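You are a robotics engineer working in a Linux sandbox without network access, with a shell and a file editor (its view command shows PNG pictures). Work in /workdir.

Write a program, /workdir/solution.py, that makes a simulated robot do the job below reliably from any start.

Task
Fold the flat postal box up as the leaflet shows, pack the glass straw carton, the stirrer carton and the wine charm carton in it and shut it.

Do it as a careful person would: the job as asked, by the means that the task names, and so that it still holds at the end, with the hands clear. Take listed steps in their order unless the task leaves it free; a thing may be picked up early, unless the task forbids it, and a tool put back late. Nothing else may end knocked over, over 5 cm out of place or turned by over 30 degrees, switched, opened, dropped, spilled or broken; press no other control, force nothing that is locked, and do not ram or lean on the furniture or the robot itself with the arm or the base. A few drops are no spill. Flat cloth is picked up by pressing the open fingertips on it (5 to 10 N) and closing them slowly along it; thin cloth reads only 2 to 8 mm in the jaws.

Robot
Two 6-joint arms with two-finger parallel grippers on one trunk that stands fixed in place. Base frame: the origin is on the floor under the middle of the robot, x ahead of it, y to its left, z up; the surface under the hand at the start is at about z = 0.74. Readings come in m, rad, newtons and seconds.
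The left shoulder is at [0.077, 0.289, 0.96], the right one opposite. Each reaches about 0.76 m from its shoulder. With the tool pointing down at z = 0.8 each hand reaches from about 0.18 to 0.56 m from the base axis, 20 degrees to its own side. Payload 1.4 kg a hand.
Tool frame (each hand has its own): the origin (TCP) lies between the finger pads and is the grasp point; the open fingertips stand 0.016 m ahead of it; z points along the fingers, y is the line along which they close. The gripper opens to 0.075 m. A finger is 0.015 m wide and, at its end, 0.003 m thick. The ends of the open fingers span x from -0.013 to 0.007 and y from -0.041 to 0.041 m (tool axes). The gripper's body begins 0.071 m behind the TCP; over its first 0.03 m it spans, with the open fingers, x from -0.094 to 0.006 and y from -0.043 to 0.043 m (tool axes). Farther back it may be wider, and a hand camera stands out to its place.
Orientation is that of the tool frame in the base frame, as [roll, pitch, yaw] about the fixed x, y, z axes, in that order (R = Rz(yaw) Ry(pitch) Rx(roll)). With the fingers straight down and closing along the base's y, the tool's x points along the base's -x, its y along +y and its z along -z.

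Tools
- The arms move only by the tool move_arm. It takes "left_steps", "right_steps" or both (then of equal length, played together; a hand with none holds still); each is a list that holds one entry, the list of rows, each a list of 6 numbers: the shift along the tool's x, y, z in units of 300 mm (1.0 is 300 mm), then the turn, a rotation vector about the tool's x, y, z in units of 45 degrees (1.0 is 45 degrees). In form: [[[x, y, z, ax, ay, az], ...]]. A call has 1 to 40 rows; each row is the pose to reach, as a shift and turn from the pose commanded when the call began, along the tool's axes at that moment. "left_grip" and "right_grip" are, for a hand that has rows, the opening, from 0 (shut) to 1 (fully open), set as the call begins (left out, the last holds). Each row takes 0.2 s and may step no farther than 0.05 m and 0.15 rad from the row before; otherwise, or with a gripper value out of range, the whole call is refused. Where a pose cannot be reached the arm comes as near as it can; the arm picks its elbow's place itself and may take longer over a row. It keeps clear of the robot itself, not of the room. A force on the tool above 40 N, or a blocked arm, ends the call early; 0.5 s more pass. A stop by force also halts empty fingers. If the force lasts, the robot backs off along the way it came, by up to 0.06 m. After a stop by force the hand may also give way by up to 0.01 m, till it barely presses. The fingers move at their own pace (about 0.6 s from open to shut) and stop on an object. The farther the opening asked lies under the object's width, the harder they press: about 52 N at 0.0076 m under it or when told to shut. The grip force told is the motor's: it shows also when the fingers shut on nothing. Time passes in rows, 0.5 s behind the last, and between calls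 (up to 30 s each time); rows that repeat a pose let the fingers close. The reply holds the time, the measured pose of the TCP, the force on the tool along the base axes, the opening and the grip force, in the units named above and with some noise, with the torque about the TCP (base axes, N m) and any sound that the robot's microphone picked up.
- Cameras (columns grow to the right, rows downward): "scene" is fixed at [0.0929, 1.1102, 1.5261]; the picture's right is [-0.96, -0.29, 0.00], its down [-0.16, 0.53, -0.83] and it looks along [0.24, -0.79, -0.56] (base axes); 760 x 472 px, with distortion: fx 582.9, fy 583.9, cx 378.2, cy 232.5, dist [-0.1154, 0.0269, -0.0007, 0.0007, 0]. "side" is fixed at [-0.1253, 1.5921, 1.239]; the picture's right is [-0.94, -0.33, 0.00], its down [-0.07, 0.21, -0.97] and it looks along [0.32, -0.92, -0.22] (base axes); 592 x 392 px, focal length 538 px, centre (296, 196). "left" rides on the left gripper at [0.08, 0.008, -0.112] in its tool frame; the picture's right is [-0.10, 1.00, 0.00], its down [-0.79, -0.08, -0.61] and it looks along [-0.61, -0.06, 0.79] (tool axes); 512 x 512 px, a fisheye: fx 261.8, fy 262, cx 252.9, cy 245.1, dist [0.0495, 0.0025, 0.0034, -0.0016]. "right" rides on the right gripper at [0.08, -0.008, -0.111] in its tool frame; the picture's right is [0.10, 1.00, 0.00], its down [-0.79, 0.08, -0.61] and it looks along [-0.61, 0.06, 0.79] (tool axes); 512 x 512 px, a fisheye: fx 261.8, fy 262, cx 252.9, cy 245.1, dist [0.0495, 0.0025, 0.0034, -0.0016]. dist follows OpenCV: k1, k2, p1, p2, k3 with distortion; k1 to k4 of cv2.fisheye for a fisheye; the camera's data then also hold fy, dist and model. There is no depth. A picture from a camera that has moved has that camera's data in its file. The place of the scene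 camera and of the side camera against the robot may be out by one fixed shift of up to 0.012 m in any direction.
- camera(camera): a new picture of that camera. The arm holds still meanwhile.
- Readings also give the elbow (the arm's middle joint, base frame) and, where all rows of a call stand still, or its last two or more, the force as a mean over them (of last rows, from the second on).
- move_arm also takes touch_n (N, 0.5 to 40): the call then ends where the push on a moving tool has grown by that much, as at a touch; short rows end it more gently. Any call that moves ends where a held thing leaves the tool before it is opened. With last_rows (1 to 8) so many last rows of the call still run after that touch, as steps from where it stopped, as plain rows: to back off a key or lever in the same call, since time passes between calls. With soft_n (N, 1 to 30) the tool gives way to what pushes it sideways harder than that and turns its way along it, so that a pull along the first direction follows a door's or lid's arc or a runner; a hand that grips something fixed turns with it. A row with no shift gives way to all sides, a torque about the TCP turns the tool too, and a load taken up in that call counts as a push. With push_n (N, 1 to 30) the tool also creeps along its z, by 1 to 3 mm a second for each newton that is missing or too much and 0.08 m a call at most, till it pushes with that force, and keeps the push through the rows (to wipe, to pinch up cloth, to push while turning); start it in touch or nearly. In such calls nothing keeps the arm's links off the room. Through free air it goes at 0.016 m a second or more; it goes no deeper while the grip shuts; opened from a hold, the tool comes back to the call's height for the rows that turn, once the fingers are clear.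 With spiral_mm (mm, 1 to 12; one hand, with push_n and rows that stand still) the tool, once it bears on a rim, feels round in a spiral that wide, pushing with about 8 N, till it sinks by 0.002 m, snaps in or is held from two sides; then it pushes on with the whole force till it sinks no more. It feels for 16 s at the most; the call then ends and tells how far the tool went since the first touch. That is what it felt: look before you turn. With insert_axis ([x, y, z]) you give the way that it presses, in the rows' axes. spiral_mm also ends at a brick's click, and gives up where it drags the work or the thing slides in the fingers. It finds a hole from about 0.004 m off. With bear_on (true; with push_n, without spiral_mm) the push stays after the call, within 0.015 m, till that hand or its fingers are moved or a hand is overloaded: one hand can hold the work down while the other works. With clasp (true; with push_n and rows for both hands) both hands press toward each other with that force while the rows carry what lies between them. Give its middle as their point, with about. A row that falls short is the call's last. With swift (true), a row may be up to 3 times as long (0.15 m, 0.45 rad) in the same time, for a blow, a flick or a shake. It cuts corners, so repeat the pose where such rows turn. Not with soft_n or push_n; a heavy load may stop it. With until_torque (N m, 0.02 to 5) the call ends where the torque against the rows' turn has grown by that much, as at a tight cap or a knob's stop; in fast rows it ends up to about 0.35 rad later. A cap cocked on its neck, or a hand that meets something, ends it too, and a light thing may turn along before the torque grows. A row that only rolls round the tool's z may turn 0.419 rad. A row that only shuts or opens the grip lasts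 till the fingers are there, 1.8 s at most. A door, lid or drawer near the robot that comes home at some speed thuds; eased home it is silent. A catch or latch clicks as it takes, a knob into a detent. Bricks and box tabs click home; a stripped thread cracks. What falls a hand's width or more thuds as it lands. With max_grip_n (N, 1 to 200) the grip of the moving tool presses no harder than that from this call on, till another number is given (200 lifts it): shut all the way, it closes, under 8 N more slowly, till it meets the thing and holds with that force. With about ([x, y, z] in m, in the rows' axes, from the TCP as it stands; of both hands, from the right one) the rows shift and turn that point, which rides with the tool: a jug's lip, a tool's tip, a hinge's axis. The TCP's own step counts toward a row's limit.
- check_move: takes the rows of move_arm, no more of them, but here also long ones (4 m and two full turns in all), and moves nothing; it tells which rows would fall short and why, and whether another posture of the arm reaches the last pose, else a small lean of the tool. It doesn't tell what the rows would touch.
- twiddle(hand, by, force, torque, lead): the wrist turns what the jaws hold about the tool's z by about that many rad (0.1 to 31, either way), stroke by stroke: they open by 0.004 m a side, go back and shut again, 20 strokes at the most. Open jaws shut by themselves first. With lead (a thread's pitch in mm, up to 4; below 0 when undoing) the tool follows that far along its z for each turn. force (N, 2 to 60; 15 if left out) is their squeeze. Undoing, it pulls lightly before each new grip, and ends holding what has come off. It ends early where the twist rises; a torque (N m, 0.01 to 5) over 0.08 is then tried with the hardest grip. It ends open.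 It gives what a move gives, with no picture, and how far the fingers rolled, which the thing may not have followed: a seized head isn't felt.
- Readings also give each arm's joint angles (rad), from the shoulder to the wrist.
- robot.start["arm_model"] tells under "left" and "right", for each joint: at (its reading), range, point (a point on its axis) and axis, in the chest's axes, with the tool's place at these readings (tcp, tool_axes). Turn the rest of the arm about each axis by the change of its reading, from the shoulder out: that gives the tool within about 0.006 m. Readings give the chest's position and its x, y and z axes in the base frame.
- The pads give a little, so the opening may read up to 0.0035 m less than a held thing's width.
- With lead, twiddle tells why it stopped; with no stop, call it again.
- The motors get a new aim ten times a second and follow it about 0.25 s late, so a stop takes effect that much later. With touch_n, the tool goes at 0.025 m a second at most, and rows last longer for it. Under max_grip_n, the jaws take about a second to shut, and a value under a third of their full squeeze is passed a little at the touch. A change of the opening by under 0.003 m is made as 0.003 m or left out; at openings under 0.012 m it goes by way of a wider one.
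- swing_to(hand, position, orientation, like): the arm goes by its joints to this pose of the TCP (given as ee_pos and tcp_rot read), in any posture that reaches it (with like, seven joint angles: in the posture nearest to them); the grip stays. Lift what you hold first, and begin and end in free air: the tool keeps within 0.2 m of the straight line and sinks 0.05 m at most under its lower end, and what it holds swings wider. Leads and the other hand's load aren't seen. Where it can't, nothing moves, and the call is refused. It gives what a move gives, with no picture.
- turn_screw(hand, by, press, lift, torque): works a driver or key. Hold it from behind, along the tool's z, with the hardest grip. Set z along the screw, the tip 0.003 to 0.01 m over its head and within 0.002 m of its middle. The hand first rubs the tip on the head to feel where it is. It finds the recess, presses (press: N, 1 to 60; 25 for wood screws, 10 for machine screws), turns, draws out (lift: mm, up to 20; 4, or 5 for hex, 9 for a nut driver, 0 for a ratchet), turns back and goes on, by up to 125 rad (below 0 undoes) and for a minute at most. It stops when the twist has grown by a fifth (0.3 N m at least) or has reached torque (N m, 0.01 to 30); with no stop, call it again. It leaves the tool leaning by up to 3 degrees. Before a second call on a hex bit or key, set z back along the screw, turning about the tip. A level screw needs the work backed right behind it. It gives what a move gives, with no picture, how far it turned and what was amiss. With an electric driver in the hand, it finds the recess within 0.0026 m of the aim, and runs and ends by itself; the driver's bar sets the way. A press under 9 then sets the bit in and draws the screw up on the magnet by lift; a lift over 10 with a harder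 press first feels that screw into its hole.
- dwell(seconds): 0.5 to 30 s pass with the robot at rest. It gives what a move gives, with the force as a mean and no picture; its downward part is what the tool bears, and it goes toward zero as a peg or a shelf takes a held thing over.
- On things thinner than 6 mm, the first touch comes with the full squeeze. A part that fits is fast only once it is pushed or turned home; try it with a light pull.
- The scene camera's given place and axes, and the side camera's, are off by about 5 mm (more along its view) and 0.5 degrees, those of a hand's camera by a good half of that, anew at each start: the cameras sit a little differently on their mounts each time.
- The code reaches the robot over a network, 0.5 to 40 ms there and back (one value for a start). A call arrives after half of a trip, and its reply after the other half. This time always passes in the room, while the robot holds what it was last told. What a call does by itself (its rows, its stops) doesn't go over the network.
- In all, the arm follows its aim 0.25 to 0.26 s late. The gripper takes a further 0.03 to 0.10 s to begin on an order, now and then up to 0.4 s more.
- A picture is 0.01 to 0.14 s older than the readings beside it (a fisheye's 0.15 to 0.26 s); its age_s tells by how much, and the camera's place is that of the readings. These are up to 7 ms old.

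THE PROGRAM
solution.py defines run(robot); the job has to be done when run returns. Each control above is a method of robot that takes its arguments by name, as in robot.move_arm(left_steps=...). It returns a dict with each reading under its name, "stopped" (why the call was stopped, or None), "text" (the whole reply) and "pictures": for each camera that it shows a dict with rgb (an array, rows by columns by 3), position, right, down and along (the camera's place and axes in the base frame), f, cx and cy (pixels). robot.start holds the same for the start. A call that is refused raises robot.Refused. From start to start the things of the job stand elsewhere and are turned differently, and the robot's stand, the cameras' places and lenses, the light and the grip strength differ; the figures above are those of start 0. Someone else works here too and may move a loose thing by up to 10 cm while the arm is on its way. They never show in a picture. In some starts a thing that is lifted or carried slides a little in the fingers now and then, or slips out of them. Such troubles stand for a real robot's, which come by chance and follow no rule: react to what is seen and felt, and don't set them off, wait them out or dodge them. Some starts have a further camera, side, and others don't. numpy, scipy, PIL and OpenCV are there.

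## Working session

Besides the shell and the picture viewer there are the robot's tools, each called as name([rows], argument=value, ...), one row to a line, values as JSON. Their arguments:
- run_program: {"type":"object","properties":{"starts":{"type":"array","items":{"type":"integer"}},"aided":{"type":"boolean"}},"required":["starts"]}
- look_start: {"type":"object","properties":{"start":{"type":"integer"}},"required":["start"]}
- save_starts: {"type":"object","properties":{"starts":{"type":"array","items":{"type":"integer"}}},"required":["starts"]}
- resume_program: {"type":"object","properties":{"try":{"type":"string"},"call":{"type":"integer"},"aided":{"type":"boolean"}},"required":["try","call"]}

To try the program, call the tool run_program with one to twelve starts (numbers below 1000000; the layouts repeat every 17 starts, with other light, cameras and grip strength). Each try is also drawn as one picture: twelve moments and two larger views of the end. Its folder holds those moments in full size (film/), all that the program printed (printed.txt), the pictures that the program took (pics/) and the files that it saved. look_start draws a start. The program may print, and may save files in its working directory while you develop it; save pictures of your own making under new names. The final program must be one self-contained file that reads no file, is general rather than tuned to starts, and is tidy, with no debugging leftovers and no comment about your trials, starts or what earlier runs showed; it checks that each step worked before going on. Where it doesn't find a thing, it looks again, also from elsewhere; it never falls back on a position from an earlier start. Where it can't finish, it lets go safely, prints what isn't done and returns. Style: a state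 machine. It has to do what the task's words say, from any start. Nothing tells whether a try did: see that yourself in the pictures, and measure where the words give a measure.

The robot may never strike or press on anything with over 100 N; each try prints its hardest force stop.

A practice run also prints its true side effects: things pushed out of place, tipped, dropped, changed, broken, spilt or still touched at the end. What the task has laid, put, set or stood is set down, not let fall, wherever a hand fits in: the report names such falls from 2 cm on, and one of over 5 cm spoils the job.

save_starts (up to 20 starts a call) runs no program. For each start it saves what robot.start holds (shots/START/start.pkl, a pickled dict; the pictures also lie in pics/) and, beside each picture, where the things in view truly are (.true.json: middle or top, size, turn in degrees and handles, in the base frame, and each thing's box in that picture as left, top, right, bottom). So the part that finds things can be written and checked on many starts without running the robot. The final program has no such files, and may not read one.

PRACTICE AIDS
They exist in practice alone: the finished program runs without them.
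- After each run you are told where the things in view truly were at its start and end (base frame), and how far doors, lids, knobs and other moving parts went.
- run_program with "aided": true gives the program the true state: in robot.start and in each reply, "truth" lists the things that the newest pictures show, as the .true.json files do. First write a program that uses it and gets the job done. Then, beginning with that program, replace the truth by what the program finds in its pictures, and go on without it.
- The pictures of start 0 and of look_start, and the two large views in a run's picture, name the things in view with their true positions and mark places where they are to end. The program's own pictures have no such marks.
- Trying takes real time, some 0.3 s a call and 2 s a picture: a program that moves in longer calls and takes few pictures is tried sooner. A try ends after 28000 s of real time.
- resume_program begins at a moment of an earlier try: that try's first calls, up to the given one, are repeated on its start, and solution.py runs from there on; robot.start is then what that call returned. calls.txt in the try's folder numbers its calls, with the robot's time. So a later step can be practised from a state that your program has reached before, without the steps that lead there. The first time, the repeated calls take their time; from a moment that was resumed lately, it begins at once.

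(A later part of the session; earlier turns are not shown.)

```bash
cd /workdir/src; cat d4_scene.py e2_eyes.py
```

```text
# ======================================================================== the cartons

LYING_SPREAD = np.array([0.02, 0.02, 0.002, 0.002, 0.002, 0.3])
HELD_SPREAD = np.array([0.006, 0.002, 0.004, 0.01, 0.05, 0.01])
Sighting = namedtuple('Sighting', 'merit pose size')
Load = namedtuple('Load', 'carton grip balls')


def silhouette(size, eye):
    """Points on the outline of a block that stands on the origin, as it is seen from `eye`."""
    facing = np.array([-1, 1])[:, None] * (eye - size * UP / 2) > size / 2
    points = []
    for axis, a, b in product(range(3), (0, 1), (0, 1)):
        first, second = (axis + 1) % 3, (axis + 2) % 3
        if facing[a, first] != facing[b, second]:
            shares = np.linspace(-0.42, 0.42, int(size[axis] / 0.01) + 3)
            points += [np.roll([share, a - 0.5, b - 0.5], axis) for share in shares]
    return (np.array(points) + UP / 2) * size


def unhidden(view, points, panels):
    """Which of the points neither an arm nor a panel hides."""
    rays = points - view.eye
    before_panels = cast(view.eye, unit(rays)[None], panels[None])[0][0] > norm(rays) - 0.008
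    return before_panels & view.shows(shrunk(view.open, 2), view.project(points))


class Carton:
    """A carton is known by its hue. Its frame lies under its middle, with x along it.

    `slot` is its place in the box, and `berth` its pose in the box's frame once it has been packed.
    """

    def __init__(self, name, size, hues, slot):
        self.name, self.size, self.hues, self.slot = name, np.array(size), hues, slot
        self.pose, self.berth = None, None

    def top(self, carton_pose):
        """Points all over its upper face."""
        return apply(carton_pose, np.mgrid[-0.45:0.45:12j, -0.35:0.35:4j, 1:2].reshape(3, -1).T * self.size)

    def gaps(self, points):
        local = apply(inverse(self.pose), points) - UP * self.size / 2
        return norm(np.maximum(np.abs(local) - self.size / 2, 0))

    def patches(self, view):
        """The patches of the carton's hue, closed over its print and its highlights."""
        hue, strength = view.colours(0.5)
        faint = view.open & (view.shade > 2.9) & (strength > 0.11) & ((hue - self.hues[0]) % 360 < np.ptp(self.hues))
        mask = ndimage.binary_propagation(shrunk(faint & (strength > 0.2), 1), mask=shrunk(faint, 1))
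        mask = joined(patches(shrunk(grown(mask, 4), 3), 60), mask)
        return [ndimage.binary_fill_holes(patch) for patch in patches(shrunk(grown(mask, 16), 16), 60)[:3]]

    def shows_at(self, carton_pose, view, panels):
        """Whether a view has the carton's hue on most of what it would show of it at that pose."""
        points = self.top(carton_pose)
        pixels = view.project(points)[unhidden(view, points, panels)]
        return len(pixels) > 12 and view.shows(joined(self.patches(view), view.open), pixels).mean() > 0.6

    @staticmethod
    def fitted(view, patch, size, guess, spread, panels):
        """The pose near the guess at which a block's outline runs round the patch. The box's panels may hide it."""
        inside, outside = (cv2.distanceTransform(np.uint8(mask), cv2.DIST_L2, 5) for mask in (patch, ~patch))
        distances, step = blur(outside - inside, 1), np.zeros(6)
        for window in (20, 10, 6, 4, 3, 2, 2):
            poses = np.array([guess @ nudge((step + change) * spread) for change in 0.04 * np.eye(7, 6, -1)])
            points = apply(poses, silhouette(size, apply(inverse(poses[0]), view.eye)))
            seen, misses = unhidden(view, points[0], panels), sample(distances, view.project(points))
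            slopes, weights = (misses[1:] - misses[0]) / 0.04, seen / (1 + (misses[0] / window) ** 2) ** 2
            step -= np.linalg.solve((slopes * weights) @ slopes.T + np.eye(6), (slopes * weights) @ misses[0] + step)
        hits = seen & (np.abs(misses[0]) < 2.5)
        return Sighting(hits.mean() - 0.5 * (seen & ~hits).mean(), guess @ nudge(step * spread), size)

    def sightings(self, view, panels):
        """How the carton might lie to show as it does: on its broad face, or on its narrow one."""
        length, (height, width) = self.size[0], sorted(self.size[1:])
        for patch, size in product(self.patches(view), np.array([[length, width, height], [length, height, width]])):
            spots = view.on_level(np.argwhere(patch)[:, ::-1], TABLE + 0.003 + 0.7 * size[2])
            middle, (first, second), turn = cv2.minAreaRect(np.float32(spots[:, :2] * 1000))
            guess = pose(np.r_[middle, 3] / 1000 + UP * TABLE, about(UP, turn + 90 * (first < second)))
            guesses = [guess] if max(first, second) > 400 * length else []
            if self.pose is not None and norm(self.pose[:2, 3] - guess[:2, 3]) < 0.04:
                guesses.append(on_table(place_of(self.pose)) @ pose(UP * 0.003))
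            for guess in guesses:
                sighting = self.fitted(view, patch, size, guess, LYING_SPREAD, panels)
                yield sighting._replace(merit=sighting.merit - 0.15 * (size[2] > height) - norm(view.eye - guess[:3, 3]) / 5)


# ======================================================================== all that is known

class Scene:
    """The arms, the box, the cartons and the room round them, as far as they have been seen."""

    def __init__(self, start):
        self.arms = {hand: Arm(hand, start) for hand in SIDE}
        self.tracker, self.carried = Tracker(self.arms), None
        self.cartons = [Carton('glass straw carton', (0.125, 0.04, 0.019), (155, 210), (0.007, 0)),
                        Carton('stirrer carton', (0.115, 0.034, 0.018), (-90, -36), (0.003, -0.05)),
                        Carton('wine charm carton', (0.075, 0.045, 0.02), (-32, 25), (0.003, 0.054))]
        self.furniture = self.room = Room(TALLEST, (0, 0.2))

    @property
    def box(self):
        return on_table(self.tracker.belief.state[PLACE])

    @property
    def angles(self):
        return angles_in(self.tracker.belief.state)

    @property
    def panels(self):
        return poses_in(self.tracker.belief.state)

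    def find(self, carton, views, least_merit=0.35):
        """Place a carton where the best of the views shows it; returns whether any does."""
        sightings = [sighting for view in views for sighting in carton.sightings(view, self.panels)]
        merit, found, size = max(sightings, key=lambda sighting: sighting.merit, default=(0, None, None))
        if merit < least_merit:
            return False
        place = place_of(found)
        if carton.pose is not None and carton.pose[:3, 0] @ found[:3, 0] < 0:
            place[2] += 180
        carton.pose, carton.size = on_table(place) @ pose(UP * 0.004), size
        self.note_cartons()
        return True

    def in_box(self, carton):
        if carton.pose is None or self.angles['front'] < 80:
            return False
        return (np.abs(apply(inverse(self.box), carton.pose[:3, 3])[:2]) < [0.06, 0.09]).all()

    def furnish(self, views):
        self.furniture = Room.carved([view for view in views if view.arm])
        middles = [carton.pose[:3, 3] for carton in self.cartons if carton.pose is not None]
        if middles:
            self.furniture = self.furniture.with_tray(np.mean(middles, 0))
        self.note_cartons()

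    def others(self, carton):
        """The other cartons whose places are known; those that are packed go along with the box."""
        for other in self.cartons:
            if other.berth is not None:
                other.pose = self.box @ other.berth
        return [other for other in self.cartons if other is not carton and other.pose is not None]

    def note_cartons(self):
        lying = self.others(self.carried and self.carried.carton)
        self.room = self.furniture.with_cartons([carton for carton in lying if not self.in_box(carton)])

    def bed(self, carton):
        """The height at which a carton comes to lie in its slot: on the floor, or on one that has fallen there."""
        outline = apply(self.box, carton.top(pose([*carton.slot, -0.01])))
        return CARD + max([other.size[2] for other in self.others(carton) if other.gaps(outline).min() < 0.008], default=0)

    def pick_up(self, carton, grip):
        balls = np.array(list(product((-0.4, 0, 0.4), (-0.3, 0.3), [0.5]))) * carton.size
        self.carried = Load(carton, grip, apply(inverse(grip.tool), balls))
        self.note_cartons()

    def see_grip(self, view):
        """Correct the grip for how far the carried carton has slid lengthwise in the jaws."""
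        carton, grip, _ = self.carried
        guess = view.arm.tool @ inverse(grip.tool)
        sightings = [carton.fitted(view, patch, carton.size, guess, HELD_SPREAD, self.panels) for patch in carton.patches(view)]
        best = max(sightings, key=lambda sighting: sighting.merit, default=None)
        if best and best.merit > 0.3:
            slid = (inverse(guess) @ best.pose)[0, 3]
            self.pick_up(carton, grip.shifted(-X * slid * (abs(slid) > 0.003)))


# ======================================================================== looking

CAMERAS = ('scene', 'left', 'right')
Viewpoints = namedtuple('Viewpoints', 'ways joints eyes')


class Eyes:
    """Takes the hand cameras to where they see what is in question, and hands their views to the scene."""

    def __init__(self, hands, scene):
        self.hands, self.scene, self.tracker, self.casts = hands, scene, scene.tracker, {}

    def view(self, camera):
        view = View(camera, self.hands.picture(camera), self.scene.arms, self.casts.get(camera))
        self.casts.setdefault(camera, view.cast)
        return view

    def views(self, *cameras):
        self.hands.wait(0.5)
        return [self.view(camera) for camera in cameras]

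    def overviews(self):
        """Views of the whole table by all cameras, from ever other places."""
        for aside, turn in ((0, 0), (0.1, 30), (-0.08, -30)):
            for hand, side in SIDE.items():
                self.hands.travel(hand, Way(PARK[hand].point + Y * aside * side, about(UP, turn * side) @ PARK[hand].axes))
            yield self.views(*CAMERAS)

    def viewpoints(self, hand, targets):
        """Ways in which the hand points at one of the targets from free air."""
        leans = [lean(*angles) for angles in product(range(0, 360, 30), (8, 24, 40), range(0, 360, 45))]
        ways = [Way(target - axes[:, 2] * distance, axes) for target, axes, distance in product(targets, leans, (0.1, 0.17))]
        tools = np.array([way.tool for way in ways])
        joints, margins = solve_arm(hand, tools)
        numbers = np.flatnonzero(margins > 0.15)
        balls = arm_balls(hand, joints[numbers], WIDE)
        gaps = np.minimum(panel_gaps(balls, self.scene.panels).min(1), self.scene.room.gaps(balls))
        gaps = np.minimum((gaps - RADII).min(1), apart(balls, self.hands[OTHER[hand]].balls) - 0.02)
        numbers = numbers[gaps > 0.03]
        return Viewpoints([ways[number] for number in numbers], joints[numbers], apply(tools[numbers], LENS))

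    def middle(self, name):
        return apply(self.scene.panels[NUMBER[name]], [*PANELS[name].outline.mean(0), 0])

    # ---- the first look round

    def survey(self):
        """Find the blank, learn the arms' faults from views all round it, and map what else is on the table."""
        views = self.find_box()
        self.scene.furnish(views)
        for hand in SIDE:
            views += self.tour(hand)
        if not self.tracker.calibrate(views):
            raise Trouble('the views of the blank do not agree')
        for carton in self.scene.cartons:
            self.scene.find(carton, views)
        self.scene.furnish(views)

    def tour(self, hand):
        """Views of the blank in five postures that differ as much as they can."""
        ways, joints, _ = self.viewpoints(hand, [self.middle(name) for name in ('front', 'floor', 'lid')])
        chosen, views = [], []
        for _ in range(min(len(ways), 5)):
            postures = np.vstack([self.hands[hand].joints, joints[chosen]])
            chosen.append(cdist(joints, postures, w=[2, 2, 2, 1, 1, 0.4]).min(1).argmax())
        for number in sorted(chosen, key=lambda number: joints[number, -1]):
            self.hands.travel(hand, ways[number], WIDE)
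            views += self.views(hand)
        self.hands.park(hand)
        return views

    # ---- the box

    def find_box(self):
        for views in self.overviews():
            if self.tracker.search(views):
                return views
        raise Trouble('the box is not to be seen')

    def look(self, hand):
        """Look at the box from where the hand stands, and search for it if it is not where it was."""
        views = self.views(hand)
        if not (self.tracker.follow(views[0]) or self.tracker.search(views + self.views('scene', OTHER[hand]))):
            self.tracker.lost = True
            raise Trouble('the box is not where it was')
        return views[0]

    def confirm(self, hand):
        """Look from where the hand stands, to be sure that the box is still where the plan has it."""
        before = place_of(self.scene.box)
        view = self.look(hand)
        if effort(before, place_of(self.scene.box)) > 0.02:
            raise Trouble('the box has been moved')
        return view

    def in_sight(self, points, eyes, arm):
        """For each of the eyes, which of the points it would see past the box's panels and an arm."""
        distances, rays = norm(points - eyes[:, None]), unit(points - eyes[:, None])
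        seen = cast(eyes[:, None, None], rays, self.scene.panels[None])[0] > distances - 0.004
        balls = arm.balls[0, BULK] - eyes[:, None]
        nearest = np.clip(rays @ balls.swapaxes(1, 2), 0, distances[..., None])
        return seen & (dot(balls, balls)[:, None] - nearest ** 2 > (RADII[BULK] + 0.012) ** 2).all(-1)

    def telling(self, name, eyes, arm):
        """How well each of the eyes would see a panel turn: from 0 to 1."""
        panels, chosen = self.scene.panels, np.isin(PIECES.panel, [NUMBER[part] for part in with_children(name)])
        chosen = np.flatnonzero(chosen)[::1 + chosen.sum() // 40]
        own, (crease, _, _, axis) = panels[PIECES.panel[chosen]], hinge(name, self.scene.angles)
        points, ends = (apply(own, (PIECES.middle + PIECES.half * k)[chosen, None])[:, 0] for k in (0, 1))
        motions = cross(self.scene.box[:3, :3] @ axis, points - apply(self.scene.box, crease))
        rays = points - eyes[:, None]
        levers = dot(unit(cross(rays, ends - points)), motions) / norm(rays)
        told = np.minimum(levers ** 2 / 0.04, 1) * self.in_sight(points, eyes, arm)
        return np.sqrt(np.minimum(told.sum(1) / 14, 1))

    def approach(self, target, worth):
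        """Bring a hand to where its view is worth the most, without a long way and from a new side; returns it."""
        options = []
        for hand in SIDE:
            ways, joints, eyes = self.viewpoints(hand, [target])
            if ways:
                scores = 4 * worth(eyes, self.hands[OTHER[hand]]) - 0.3 * norm(joints - self.hands[hand].joints)
                scores += 10 * cdist(eyes, [NOTHING] + [view.eye for view in self.tracker.views]).min(1).clip(0, 0.15)
                options.append((scores.max(), hand, ways[scores.argmax()]))
        if not options:
            raise Trouble('no hand gets a view of the box')
        _, hand, way = max(options, key=lambda option: option[0])
        self.hands.travel(hand, way, WIDE)
        return hand

    def inspect(self):
        """See where the box lies, and how the panels stand that are in doubt."""
        def worth(eyes, arm):
            return np.mean([self.telling(name, eyes, arm) for name in names], 0)

        for count in range(5):
            names = list(self.tracker.doubts) or ['floor']
            self.look(self.approach(np.mean([self.middle(name) for name in names], 0), worth))
            if count:
                self.tracker.resolve(0.9 if count < 3 else 0)
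            if not self.tracker.doubts:
                break

    # ---- the cartons

    def look_into_box(self, cartons):
        """A view in which the places of these cartons in the box show well."""
        def worth(eyes, arm):
            return 2 * self.in_sight(points, eyes, arm).mean(1)

        points = np.vstack([carton.top(self.scene.box @ pose([*carton.slot, CARD])) for carton in cartons])[::5]
        return self.look(self.approach(self.middle('floor'), worth))

    def find_carton(self, carton):
        seen = []
        for views in self.overviews():
            seen += views + [self.look_into_box(self.scene.cartons)]
            if self.scene.find(carton, seen[-4:]):
                return
        if not self.scene.find(carton, seen, 0.1):
            raise Trouble(f'the {carton.name} is not to be seen')

    def confirm_carton(self, hand, carton, strict):
        """Look from over a carton, to be sure that it still lies where the plan has it.

        Unless this is strict, what the views of the whole table showed will do where this one shows nothing.
        """
        before, size, views = carton.pose, carton.size, self.views(hand)
        seen = self.scene.find(carton, views, 0.45) or carton.shows_at(before, views[0], self.scene.panels)
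        if strict and not seen:
            carton.pose = None
            raise Trouble(f'the {carton.name} is not where it was')
        if effort(place_of(before), place_of(carton.pose)) > 0.04 or size[1] != carton.size[1]:
            raise Trouble(f'the {carton.name} has been moved')

    def check_packed(self):
        """See that the packed cartons lie in their berths; those that do not have to be found anew."""
        unseen = [carton for carton in self.scene.cartons if carton.berth is not None]
        self.tracker.expect({})
        for _ in range(3):
            view, box = self.look_into_box(unseen), self.scene.box
            unseen = [carton for carton in unseen if not carton.shows_at(box @ carton.berth, view, self.scene.panels)]
            if not unseen:
                break
        for carton in unseen:
            carton.pose = carton.berth = None
```

```bash
cd /workdir/src; cat e_motion.py f_planner.py
```

```text
# ======================================================================== motion

PARK = {hand: Way([0.37, 0.08 + 0.31 * side, 1.03], about(Y, -20) @ DOWN) for hand, side in SIDE.items()}
EASY_JOINTS = LIMITS[0] + [0.12, 0.12, 0.8, 0.12, 0.12, 0.12], LIMITS[1] - 0.12


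def rows_between(start, end):
    """Commanded poses from start to end, each within what one row may do."""
    change = inverse(start) @ end
    shift, turn = change[:3, 3], rotation_vector(change[:3, :3])
    count = int(max(norm(shift) / 0.048, norm(turn) / 0.145)) + 1
    return [start @ nudge(np.r_[shift, turn] * (k + 1) / count) for k in range(count)]


def row_of(change):
    return np.r_[change[:3, 3] / 0.3, rotation_vector(change[:3, :3]) / (np.pi / 4)].tolist()


class Hands:
    """Moves the two arms: round what stands on the table, and against the card with a given force."""

    def __init__(self, robot, scene):
        self.robot, self.scene, self.arms = robot, scene, scene.arms
        self.time, self.heard = robot.start['time'], ''
        self.random = np.random.default_rng(0)

    def __getitem__(self, hand):
        return self.arms[hand]

    def call(self, control, **arguments):
        try:
            reply = getattr(self.robot, control)(**arguments)
        except self.robot.Refused as refusal:
            raise Trouble(f'{control} was refused: {refusal}') from refusal
        self.time = reply['time']
        self.heard += str(reply.get('heard', ''))
        for arm in self.arms.values():
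            arm.read(reply)
        return reply

    def wait(self, seconds):
        self.call('dwell', seconds=seconds)

    def picture(self, camera):
        return self.robot.camera(camera=camera)['pictures'][camera]

    def move(self, paths, grips=None, step=0.025, turn=0.1, sense=None, **options):
        """Take each hand through its list of ways; `grips` are openings that are set as the move begins."""
        commands = {}
        for hand, ways in paths.items():
            arm, poses = self[hand], [self[hand].command]
            for goal in ways:
                for way in arm.way.steps_to(goal, step, turn):
                    poses += rows_between(poses[-1], arm.aim(way, sense))
            commands[hand] = poses[1:]
        self.play(commands, grips or {}, options)

    def play(self, commands, grips, options):
        """Send commanded poses to the robot, and go on with them where a call ends early for no grave reason."""
        while commands:
            count = max(map(len, commands.values()))
            commands = {hand: poses + poses[-1:] * (count - len(poses)) for hand, poses in commands.items()}
            arguments, done = dict(options), min(count, 40)
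            for hand, poses in commands.items():
                arguments[hand + '_steps'] = [[row_of(row) for row in inverse(self[hand].command) @ poses[:done]]]
                if hand in grips:
                    self[hand].grip = grips[hand]
                    arguments[hand + '_grip'] = grips[hand] / WIDE
            reply, grips = self.call('move_arm', **arguments), {}
            slip = re.search(r'row (\d+).*left the tool', reply['stopped'] or '')
            if slip and not self.scene.carried:
                done = min(int(slip[1]), done) - 1
                commands = {hand: commands.get(hand, [arm.command] * count) for hand, arm in self.arms.items()}
                for arm in self.arms.values():
                    arm.command, arm.adrift = arm.reading, True
            else:
                done = self.rows_played(reply, done)
                for hand, poses in commands.items():
                    self[hand].command = poses[done - 1]
            commands = {hand: rows_between(self[hand].command, poses[done]) + poses[done + 1:]
                        for hand, poses in commands.items() if done < count}

    def rows_played(self, reply, sent):
        """Raises Trouble if the call was stopped, or if an arm fell well short of the row with which it ended."""
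        shorts = np.array(re.findall(r'row (\d+):[^;]*; short by ([\d.]+) m and ([\d.]+) rad', reply['text']), float)
        if reply['stopped'] or (shorts.reshape(-1, 3)[:, 1:] > [0.02, 0.12]).any():
            for arm in self.arms.values():
                arm.forget_aim()
            raise Trouble(reply['stopped'] or 'an arm fell short of its way')
        for arm in self.arms.values():
            arm.adrift |= len(shorts) > 0
        return int(shorts[0, 0]) if len(shorts) else sent

    def grip(self, hand, opening, force=200):
        self.play({hand: [self[hand].command] * 3}, {hand: opening}, {'max_grip_n': force})

    def settle(self, hand):
        """Give the arm its aim outright, since shifts from an unknown command would keep its error."""
        arm = self[hand]
        command = arm.aim(arm.way)
        like = np.insert(arm.joints, 2, 0).tolist()
        orientation = Rotation.from_matrix(command[:3, :3]).as_euler('xyz').tolist()
        reply = self.call('swing_to', hand=hand, position=command[:3, 3].tolist(), orientation=orientation, like=like)
        arm.command, arm.adrift = command, False
        self.rows_played(reply, 0)

    def route(self, hand, goal, opening):
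        """Ways to the goal that keep clear of the box, the other arm and everything else."""
        scene, start = self.scene, self[hand].way
        other, panels = self[OTHER[hand]].balls, scene.box @ panel_poses(scene.angles)

        def clearance(joints):
            balls, radii = arm_balls(hand, joints, opening), RADII
            between_arms = apart(balls, other) - 0.015
            if scene.carried:
                load = apply(links_at(hand, joints).tool, scene.carried.balls)
                balls, radii = np.hstack([balls, load]), np.r_[RADII, [0.015] * load.shape[1]]
            gaps = np.minimum(panel_gaps(balls, panels).min(1), np.minimum(scene.room.gaps(balls), balls[..., 2] - TABLE))
            return np.minimum((gaps - radii).min(1), between_arms), balls[:, 0]

        def raised(way, shift):
            return np.clip(solve_arm(hand, way.shifted(shift).tool)[0], *EASY_JOINTS)

        def detours():
            yield []
            park = raised(PARK[hand], NOTHING)
            for height in (0.05, 0.11, 0.18):
                first, last = raised(start, UP * height), raised(goal, UP * height)
                yield from ([first], [last], [first, last], [first, park, last])
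            for k in range(150):
                shifts = self.random.normal([0, 0.04 * SIDE[hand], 0.1], 0.06, (2, 3))
                yield [raised(start, shifts[0])] + [park] * (k % 2) + [raised(goal, shifts[1])]

        ends = solve_arm(hand, np.array([start.tool, goal.tool]))[0]
        (end_gaps, end_tips), best, least_lack = clearance(ends), None, 0.012
        for detour in detours():
            corners, path = [ends[0], *detour, ends[1]], []
            for a, b in zip(corners, corners[1:]):
                count = int(np.abs((b - a) * [1.5, 1.5, 1.3, 1, 1, 0.6]).max() / 0.07) + 1
                path += list(np.linspace(a, b, count + 1)[1:])
            gaps, tips = clearance(np.array(path))
            lack = (np.minimum(0.022, (end_gaps + 0.2 * cdist(tips, end_tips)).min(1)) - 0.003 - gaps).max()
            if lack < least_lack:
                best, least_lack = np.array(path), lack
            if lack <= 0:
                break
        if best is None:
            raise Trouble(f'there is no free way for the {hand} arm')
        return [Way(apply(tool, goal.at), tool[:3, :3], at=goal.at) for tool in links_at(hand, best).tool]

    def travel(self, hand, goal, opening=None):
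        arm = self[hand]
        if opening is not None and opening < arm.grip:
            self.grip(hand, opening)
        grips = {} if opening in (None, arm.grip) else {hand: opening}
        ways = self.route(hand, goal, max(arm.opening, opening or 0))
        self.move({hand: ways}, grips, step=0.04, turn=0.14)
        if arm.adrift:
            self.settle(hand)

    def park(self, hand):
        if norm(self[hand].way.tool - PARK[hand].tool).max() > 0.002:
            self.travel(hand, PARK[hand])

    def press(self, hand, way):
        """Come down on a way from above, gently, and then push with its force."""
        above = [way.shifted(UP * height) for height in (0.012, 0.005, 0.001)]
        self.move({hand: above + [way.pushing(-UP * 3), way]})

    def lift(self, hand, height=0.06):
        way = self[hand].way.shifted()
        self.move({hand: [way, way, way.shifted(UP * height)]})

    def follow(self, hand, stops, leeway, step=0.008):
        """Go through the stops, and make up for the arm's give by up to `leeway` along each of the box's axes."""
        arm, axes, ahead = self[hand], self.scene.box[:3, :3], np.zeros(3)
        for stop in stops:
            most = np.array(leeway(stop))
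            for attempt in range(5):
                ahead = np.clip(ahead, -most, most)
                grips = {} if stop.opening == arm.grip else {hand: stop.opening}
                self.move({hand: [stop.way.adjusted(axes @ ahead)]}, grips, step=step)
                error = (arm.point - stop.way.point) @ axes
                ahead -= 0.7 * error
                if norm(error[most > 0.01]) < 0.004 + 0.001 * attempt:
                    break

    def push_round(self, hand, stops, name, step=0.006, keep=0.6, most=8):
        """Turn a panel through the stops, in steps from where the hand has got to, with the force that it takes.

        Returns whether the hand came to the end without slipping off.
        """
        arm, ways = self[hand], [stop.way for stop in stops]
        normals = [self.scene.box[:3, :3] @ hinge(name, stop.angles).normal for stop in stops]
        marks = np.cumsum([0] + [norm(b.point - apply(a.tool, b.at)) for a, b in zip(ways, ways[1:])])
        end = marks[-1]

        def place(distance):
            position = np.interp(distance, marks, np.arange(len(ways)))
            i = min(int(position), len(ways) - 2)
            share = position - i
            return ways[i].toward(ways[i + 1], share), unit(normals[i] * (1 - share) + normals[i + 1] * share)

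        aim, extra, offset = 0, 0, NOTHING
        for count in range(int(end / step * 1.6) + 12):
            way, normal = place(aim)
            before, after = place(min(aim, end - 0.002) - 0.004)[0], place(aim + 0.002)[0]
            tangent = unit(after.point - apply(before.tool, after.at))
            sense = (solve_arm(hand, after.tool)[0] - solve_arm(hand, before.tool)[0]) / 0.002 if count else None
            self.move({hand: [way.adjusted(offset, normal * extra)]}, step=step * 1.5, sense=sense)
            lag = (way.point - arm.point) @ tangent
            aside = arm.point - way.point + lag * tangent
            if norm(aside) > 0.016 or lag < -0.025:
                return False
            if aim == end and lag < 0.003:
                return True
            if count:
                stiffness = 1 / ((jacobian(hand, arm.joints)[:, :3] @ normal) ** 2 / STIFFNESS).sum()
                extra = np.clip(extra + 0.6 * max(200, stiffness) * lag, -3, most)
            offset, aim = aside * keep, min(max(aim - lag, 0) + step, end)
        return False


# ======================================================================== the planner
# A step offers each hand many options, as stops in the box's frame. The planner picks those that
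# the arms reach and that leave the most room, and finds a better place for the box if there are none.

Stop = namedtuple('Stop', 'phase way opening angles')
Option = namedtuple('Option', 'merit touch stops detail', defaults=[None])
Fits = namedtuple('Fits', 'numbers merits rooms shares balls')
Plan = namedtuple('Plan', 'score worker holder')
LEAST_ROOM, AMPLE_ROOM = 0.003, 0.02
MOST_GIVE = 0.105       # an arm whose command lies much farther ahead than this counts as blocked
THINGS = 'things'


def rating(merits, rooms):
    return np.where(rooms > LEAST_ROOM, merits + np.minimum(rooms / AMPLE_ROOM, 1), -np.inf)


class Stance:
    """An option that a hand has taken up; `share` is the part of the forces that the arm is strong enough for."""

    def __init__(self, hand, option, share):
        self.hand, self.option, self.share = hand, option, share

    def path(self, scene):
        """The stops by their phase, for the box as it is now."""
        path = defaultdict(list)
        for stop in self.option.stops(scene.angles):
            way = stop.way.adjusted(NOTHING, stop.way.force * (self.share - 1)).within(scene.box)
            path[stop.phase].append(stop._replace(way=way))
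        return path


def ways_of(*phases):
    return [stop.way for stops in phases for stop in stops]


class Choices:
    """The options of one hand in which its gripper clears the box, as arrays over option and stop."""

    def __init__(self, options, angles):
        paths = [list(option.stops(angles)) for option in options]

        def table(value):
            return np.array([[value(stop) for stop in path] for path in paths])

        tools, openings = table(lambda stop: stop.way.tool), table(lambda stop: stop.opening)
        poses, wrenches = table(lambda stop: panel_poses(stop.angles)), table(lambda stop: stop.way.wrench)
        balls = gripper_balls(tools, openings)
        gaps = panel_gaps(balls.astype(np.float32), poses.astype(np.float32)).min(1) - GRIPPER[:, 3]
        touched = np.array([[name in option.touch for name in PANELS] for option in options])
        gaps[..., :FINGERS] += np.where(touched, 1, 0.004)[..., None]
        rooms = np.minimum(gaps.min((1, 2)), (balls[..., 2] - GRIPPER[:, 3])[..., FINGERS:].min((1, 2)))
        kept = np.flatnonzero(rooms > LEAST_ROOM)
        self.options = [options[number] for number in kept]
        self.merits, self.rooms = np.array([option.merit for option in self.options]), rooms[kept]
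        self.tools, self.openings, self.poses, self.wrenches = tools[kept], openings[kept], poses[kept], wrenches[kept]
        self.together = np.array([stop.phase not in ('above', 'alone') for stop in paths[0]])
        self.among_things = THINGS in options[0].touch

    def hopes(self, hand, boxes):
        """For poses of the box, a rating that no option passes there."""
        stops = np.unique(np.linspace(0, self.together.sum() - 1, 4).astype(int))
        margins = solve_arm(hand, boxes[:, None, None] @ self.tools[:, self.together][:, stops])[1].min(2)
        return rating(self.merits, np.minimum(self.rooms, 0.1 * margins)).max(1, initial=-np.inf)

    def fits(self, hand, box, room, most):
        """The best options with the box at that pose, the very best first."""
        joints, margins = solve_arm(hand, box @ self.tools)
        numbers = np.flatnonzero(0.1 * margins.min(1) > LEAST_ROOM)
        joints, wrenches = joints[numbers], self.wrenches[numbers] @ np.kron(np.eye(2), box[:3, :3].T)
        jacobians = jacobian(hand, joints)
        gives = (jacobians @ wrenches[..., None])[..., 0] / STIFFNESS
        shares = MOST_GIVE / norm(gives[..., None, :] @ jacobians[..., :3]).max((1, 2), initial=MOST_GIVE)
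        merits = self.merits[numbers] + 2 * (shares - 1)
        loaded = joints + gives * shares[:, None, None]
        rooms = np.minimum(self.rooms[numbers], 0.1 * np.minimum(margins[numbers], limit_margin(loaded)).min(1))
        best = np.argsort(-rating(merits, rooms))[:most]
        numbers, joints, loaded = numbers[best], joints[best], loaded[best]

        balls = arm_balls(hand, joints, self.openings[numbers])
        links = slice(len(GRIPPER), len(GRIPPER) + 3)
        around = room.gaps(balls) - RADII
        around[..., :FINGERS] += 1 if self.among_things else 0.004
        beyond_edge = np.where(balls[..., 0, 2] < TABLE + 0.008, room.behind_edge(balls[..., 0, :]), 1)
        to_panels = panel_gaps(balls[..., links, :], box @ self.poses[numbers]).min(2) - RADII[links]
        over_table = (balls[..., 2] - RADII - TABLE)[..., FINGERS:]
        rooms = np.min([rooms[best], beyond_edge.min(1)] + [g.min((1, 2)) for g in (around, to_panels, over_table)], 0)

        hardest = norm(self.wrenches[..., :3]).sum(0).argmax()
        pushing = arm_balls(hand, loaded[:, [hardest]], self.openings[numbers][:, [hardest]])
        balls = np.concatenate([balls[:, self.together], pushing], 1)
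        ratings = rating(merits[best], rooms)
        order = np.argsort(-ratings)[:np.isfinite(ratings).sum()]
        return Fits(numbers[order], merits[best][order], rooms[order], shares[best][order], balls[order])

    def best(self, box, room):
        """The best rating that either hand gets with the box at that pose."""
        fits = [self.fits(hand, box, room, 20) for hand in SIDE]
        return max(rating(fit.merits, fit.rooms).max(initial=-np.inf) for fit in fits)

    def stance(self, hand, fits, index):
        return Stance(hand, self.options[fits.numbers[index]], fits.shares[index])


class Step:
    """The choices of the working hand and of the one that holds the box, and the place that suits them best."""

    def __init__(self, work, hold=None, home=None, hands=tuple(SIDE), in_line=0):
        self.work, self.hold, self.home, self.hands, self.in_line = work, hold, home, hands, in_line

    def hopes(self, boxes):
        return np.max([self.work.hopes(hand, boxes) + (self.hold.hopes(OTHER[hand], boxes) if self.hold else 1)
                       for hand in self.hands], 0)

    def plan(self, box, room, least=-np.inf):
        """The best plan that scores more than `least`, or None."""
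        best = None
        for hand in self.hands:
            workers = self.work.fits(hand, box, room, 40)
            if len(workers.numbers):
                plans = self.pairs(hand, workers, box, room, least) if self.hold else self.alone(hand, workers)
                for plan in plans:
                    if plan.score > least:
                        best, least = plan, plan.score
        return best

    def alone(self, hand, workers):
        yield Plan(rating(workers.merits, workers.rooms)[0] + 1, self.work.stance(hand, workers, 0), None)

    def pairs(self, hand, workers, box, room, least):
        """Ever better plans in which the other hand holds the box, clear of the working one."""
        holders = self.hold.fits(OTHER[hand], box, room, 300)
        hopes, sideways = rating(holders.merits, holders.rooms), self.hold.tools[holders.numbers, 1, 1, 3]
        for index, score in enumerate(rating(workers.merits, workers.rooms)):
            offsets = self.in_line * np.abs(sideways - self.work.tools[workers.numbers[index], -1, 1, 3])
            for first in range(0, len(hopes), 20):
                if score + hopes[first] <= least:
                    break
                part = slice(first, first + 20)
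                spare = apart(holders.balls[part], workers.balls[index, ::-2]).min(1) - 0.02
                scores = score + rating(holders.merits[part], np.minimum(holders.rooms[part], spare)) - offsets[part]
                if scores.max() > least:
                    least = scores.max()
                    yield Plan(least, self.work.stance(hand, workers, index),
                               self.hold.stance(OTHER[hand], holders, first + scores.argmax()))


def places_between(start, goals, count=25):
    change = goals - start
    change[..., 2] = wrap(change[..., 2])
    return start + change[..., None, :] * np.linspace(0, 1, count)[:, None]


class Ground:
    """The places to which the box can be slid, with or without turning it."""

    def __init__(self, scene, turning):
        self.room, self.outline, self.here = scene.room, outline_points(scene.angles), place_of(scene.box)
        self.turning, self.margin = turning, min(0.02, self.clearance(self.here) - 0.003)

    def clearance(self, places):
        boxes = on_table(places)
        floor = apply(boxes, np.c_[PANELS['floor'].outline, np.zeros(4)])
        return np.minimum(self.room.gaps(apply(boxes, self.outline)).min(-1), self.room.behind_edge(floor).min(-1))

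    def stations(self, home):
        """Free places round `home`, the nearest first."""
        turns = np.arange(-180, 180, 12) if self.turning else [self.here[2] - home[2]]
        places = np.array(list(product(np.arange(-8, 9) * 0.025, np.arange(-14, 9) * 0.025, turns))) + home
        places = places[self.clearance(places) > 0.02]
        return places[np.argsort(effort(home, places))]

    def path_to(self, goal):
        """Places on a free way to the goal, straight or round one corner; None if there is no such way."""
        corners = np.vstack([(self.here + places_between(self.here, goal)[-1]) / 2, self.stations(goal)])
        corners = corners[np.argsort(effort(self.here, corners) + effort(goal, corners), kind='stable')]
        for some in np.array_split(corners[:3000], 30):
            paths = np.hstack([places_between(self.here, some, 15), places_between(goal, some, 15)[:, -2::-1]])
            free = self.clearance(paths).min(1) > self.margin
            if free.any():
                return paths[free.argmax()]
        return None


def better_place(step, ground, least):
    """The way to a place where the step scores more than `least`, after a charge for being far from its home."""
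    places, best = ground.stations(step.home), None
    for some in np.array_split(places[:1500], 10):
        if not len(some):
            break
        charges = 4 * effort(step.home, some)
        hopes = step.hopes(on_table(some)) - charges
        for index in np.argsort(hopes)[::-1][:8]:
            plan = hopes[index] > least and step.plan(on_table(some[index]), ground.room, least + charges[index])
            path = ground.path_to(some[index]) if plan else None
            if path is not None:
                best, least = path, plan.score - charges[index] + 0.05
        if best is not None and least > 1 - charges.max():
            break
    return best


def best_slide(choices, places, scene):
    """The grip in which one hand takes the box farthest along the places, and the places that it gets to."""
    slides = []
    for hand in SIDE:
        fits = choices.fits(hand, scene.box, scene.room, 20)
        for index, number in enumerate(fits.numbers):
            joints, margins = solve_arm(hand, on_table(places)[:, None] @ choices.tools[number])
            gaps = (scene.room.gaps(arm_balls(hand, joints, choices.openings[number])) - RADII).min(-1)
            rooms = np.minimum.accumulate(np.minimum(0.1 * margins, gaps).min(1))
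            count = np.count_nonzero(rooms > 2 * LEAST_ROOM)
            if count > 2:
                score = 6 * count / len(places) + rating(fits.merits[index], min(fits.rooms[index], rooms[count - 1]))
                slides.append((score, choices.stance(hand, fits, index), places[:count]))
    return max(slides, key=lambda slide: slide[0])[1:] if slides else None
```

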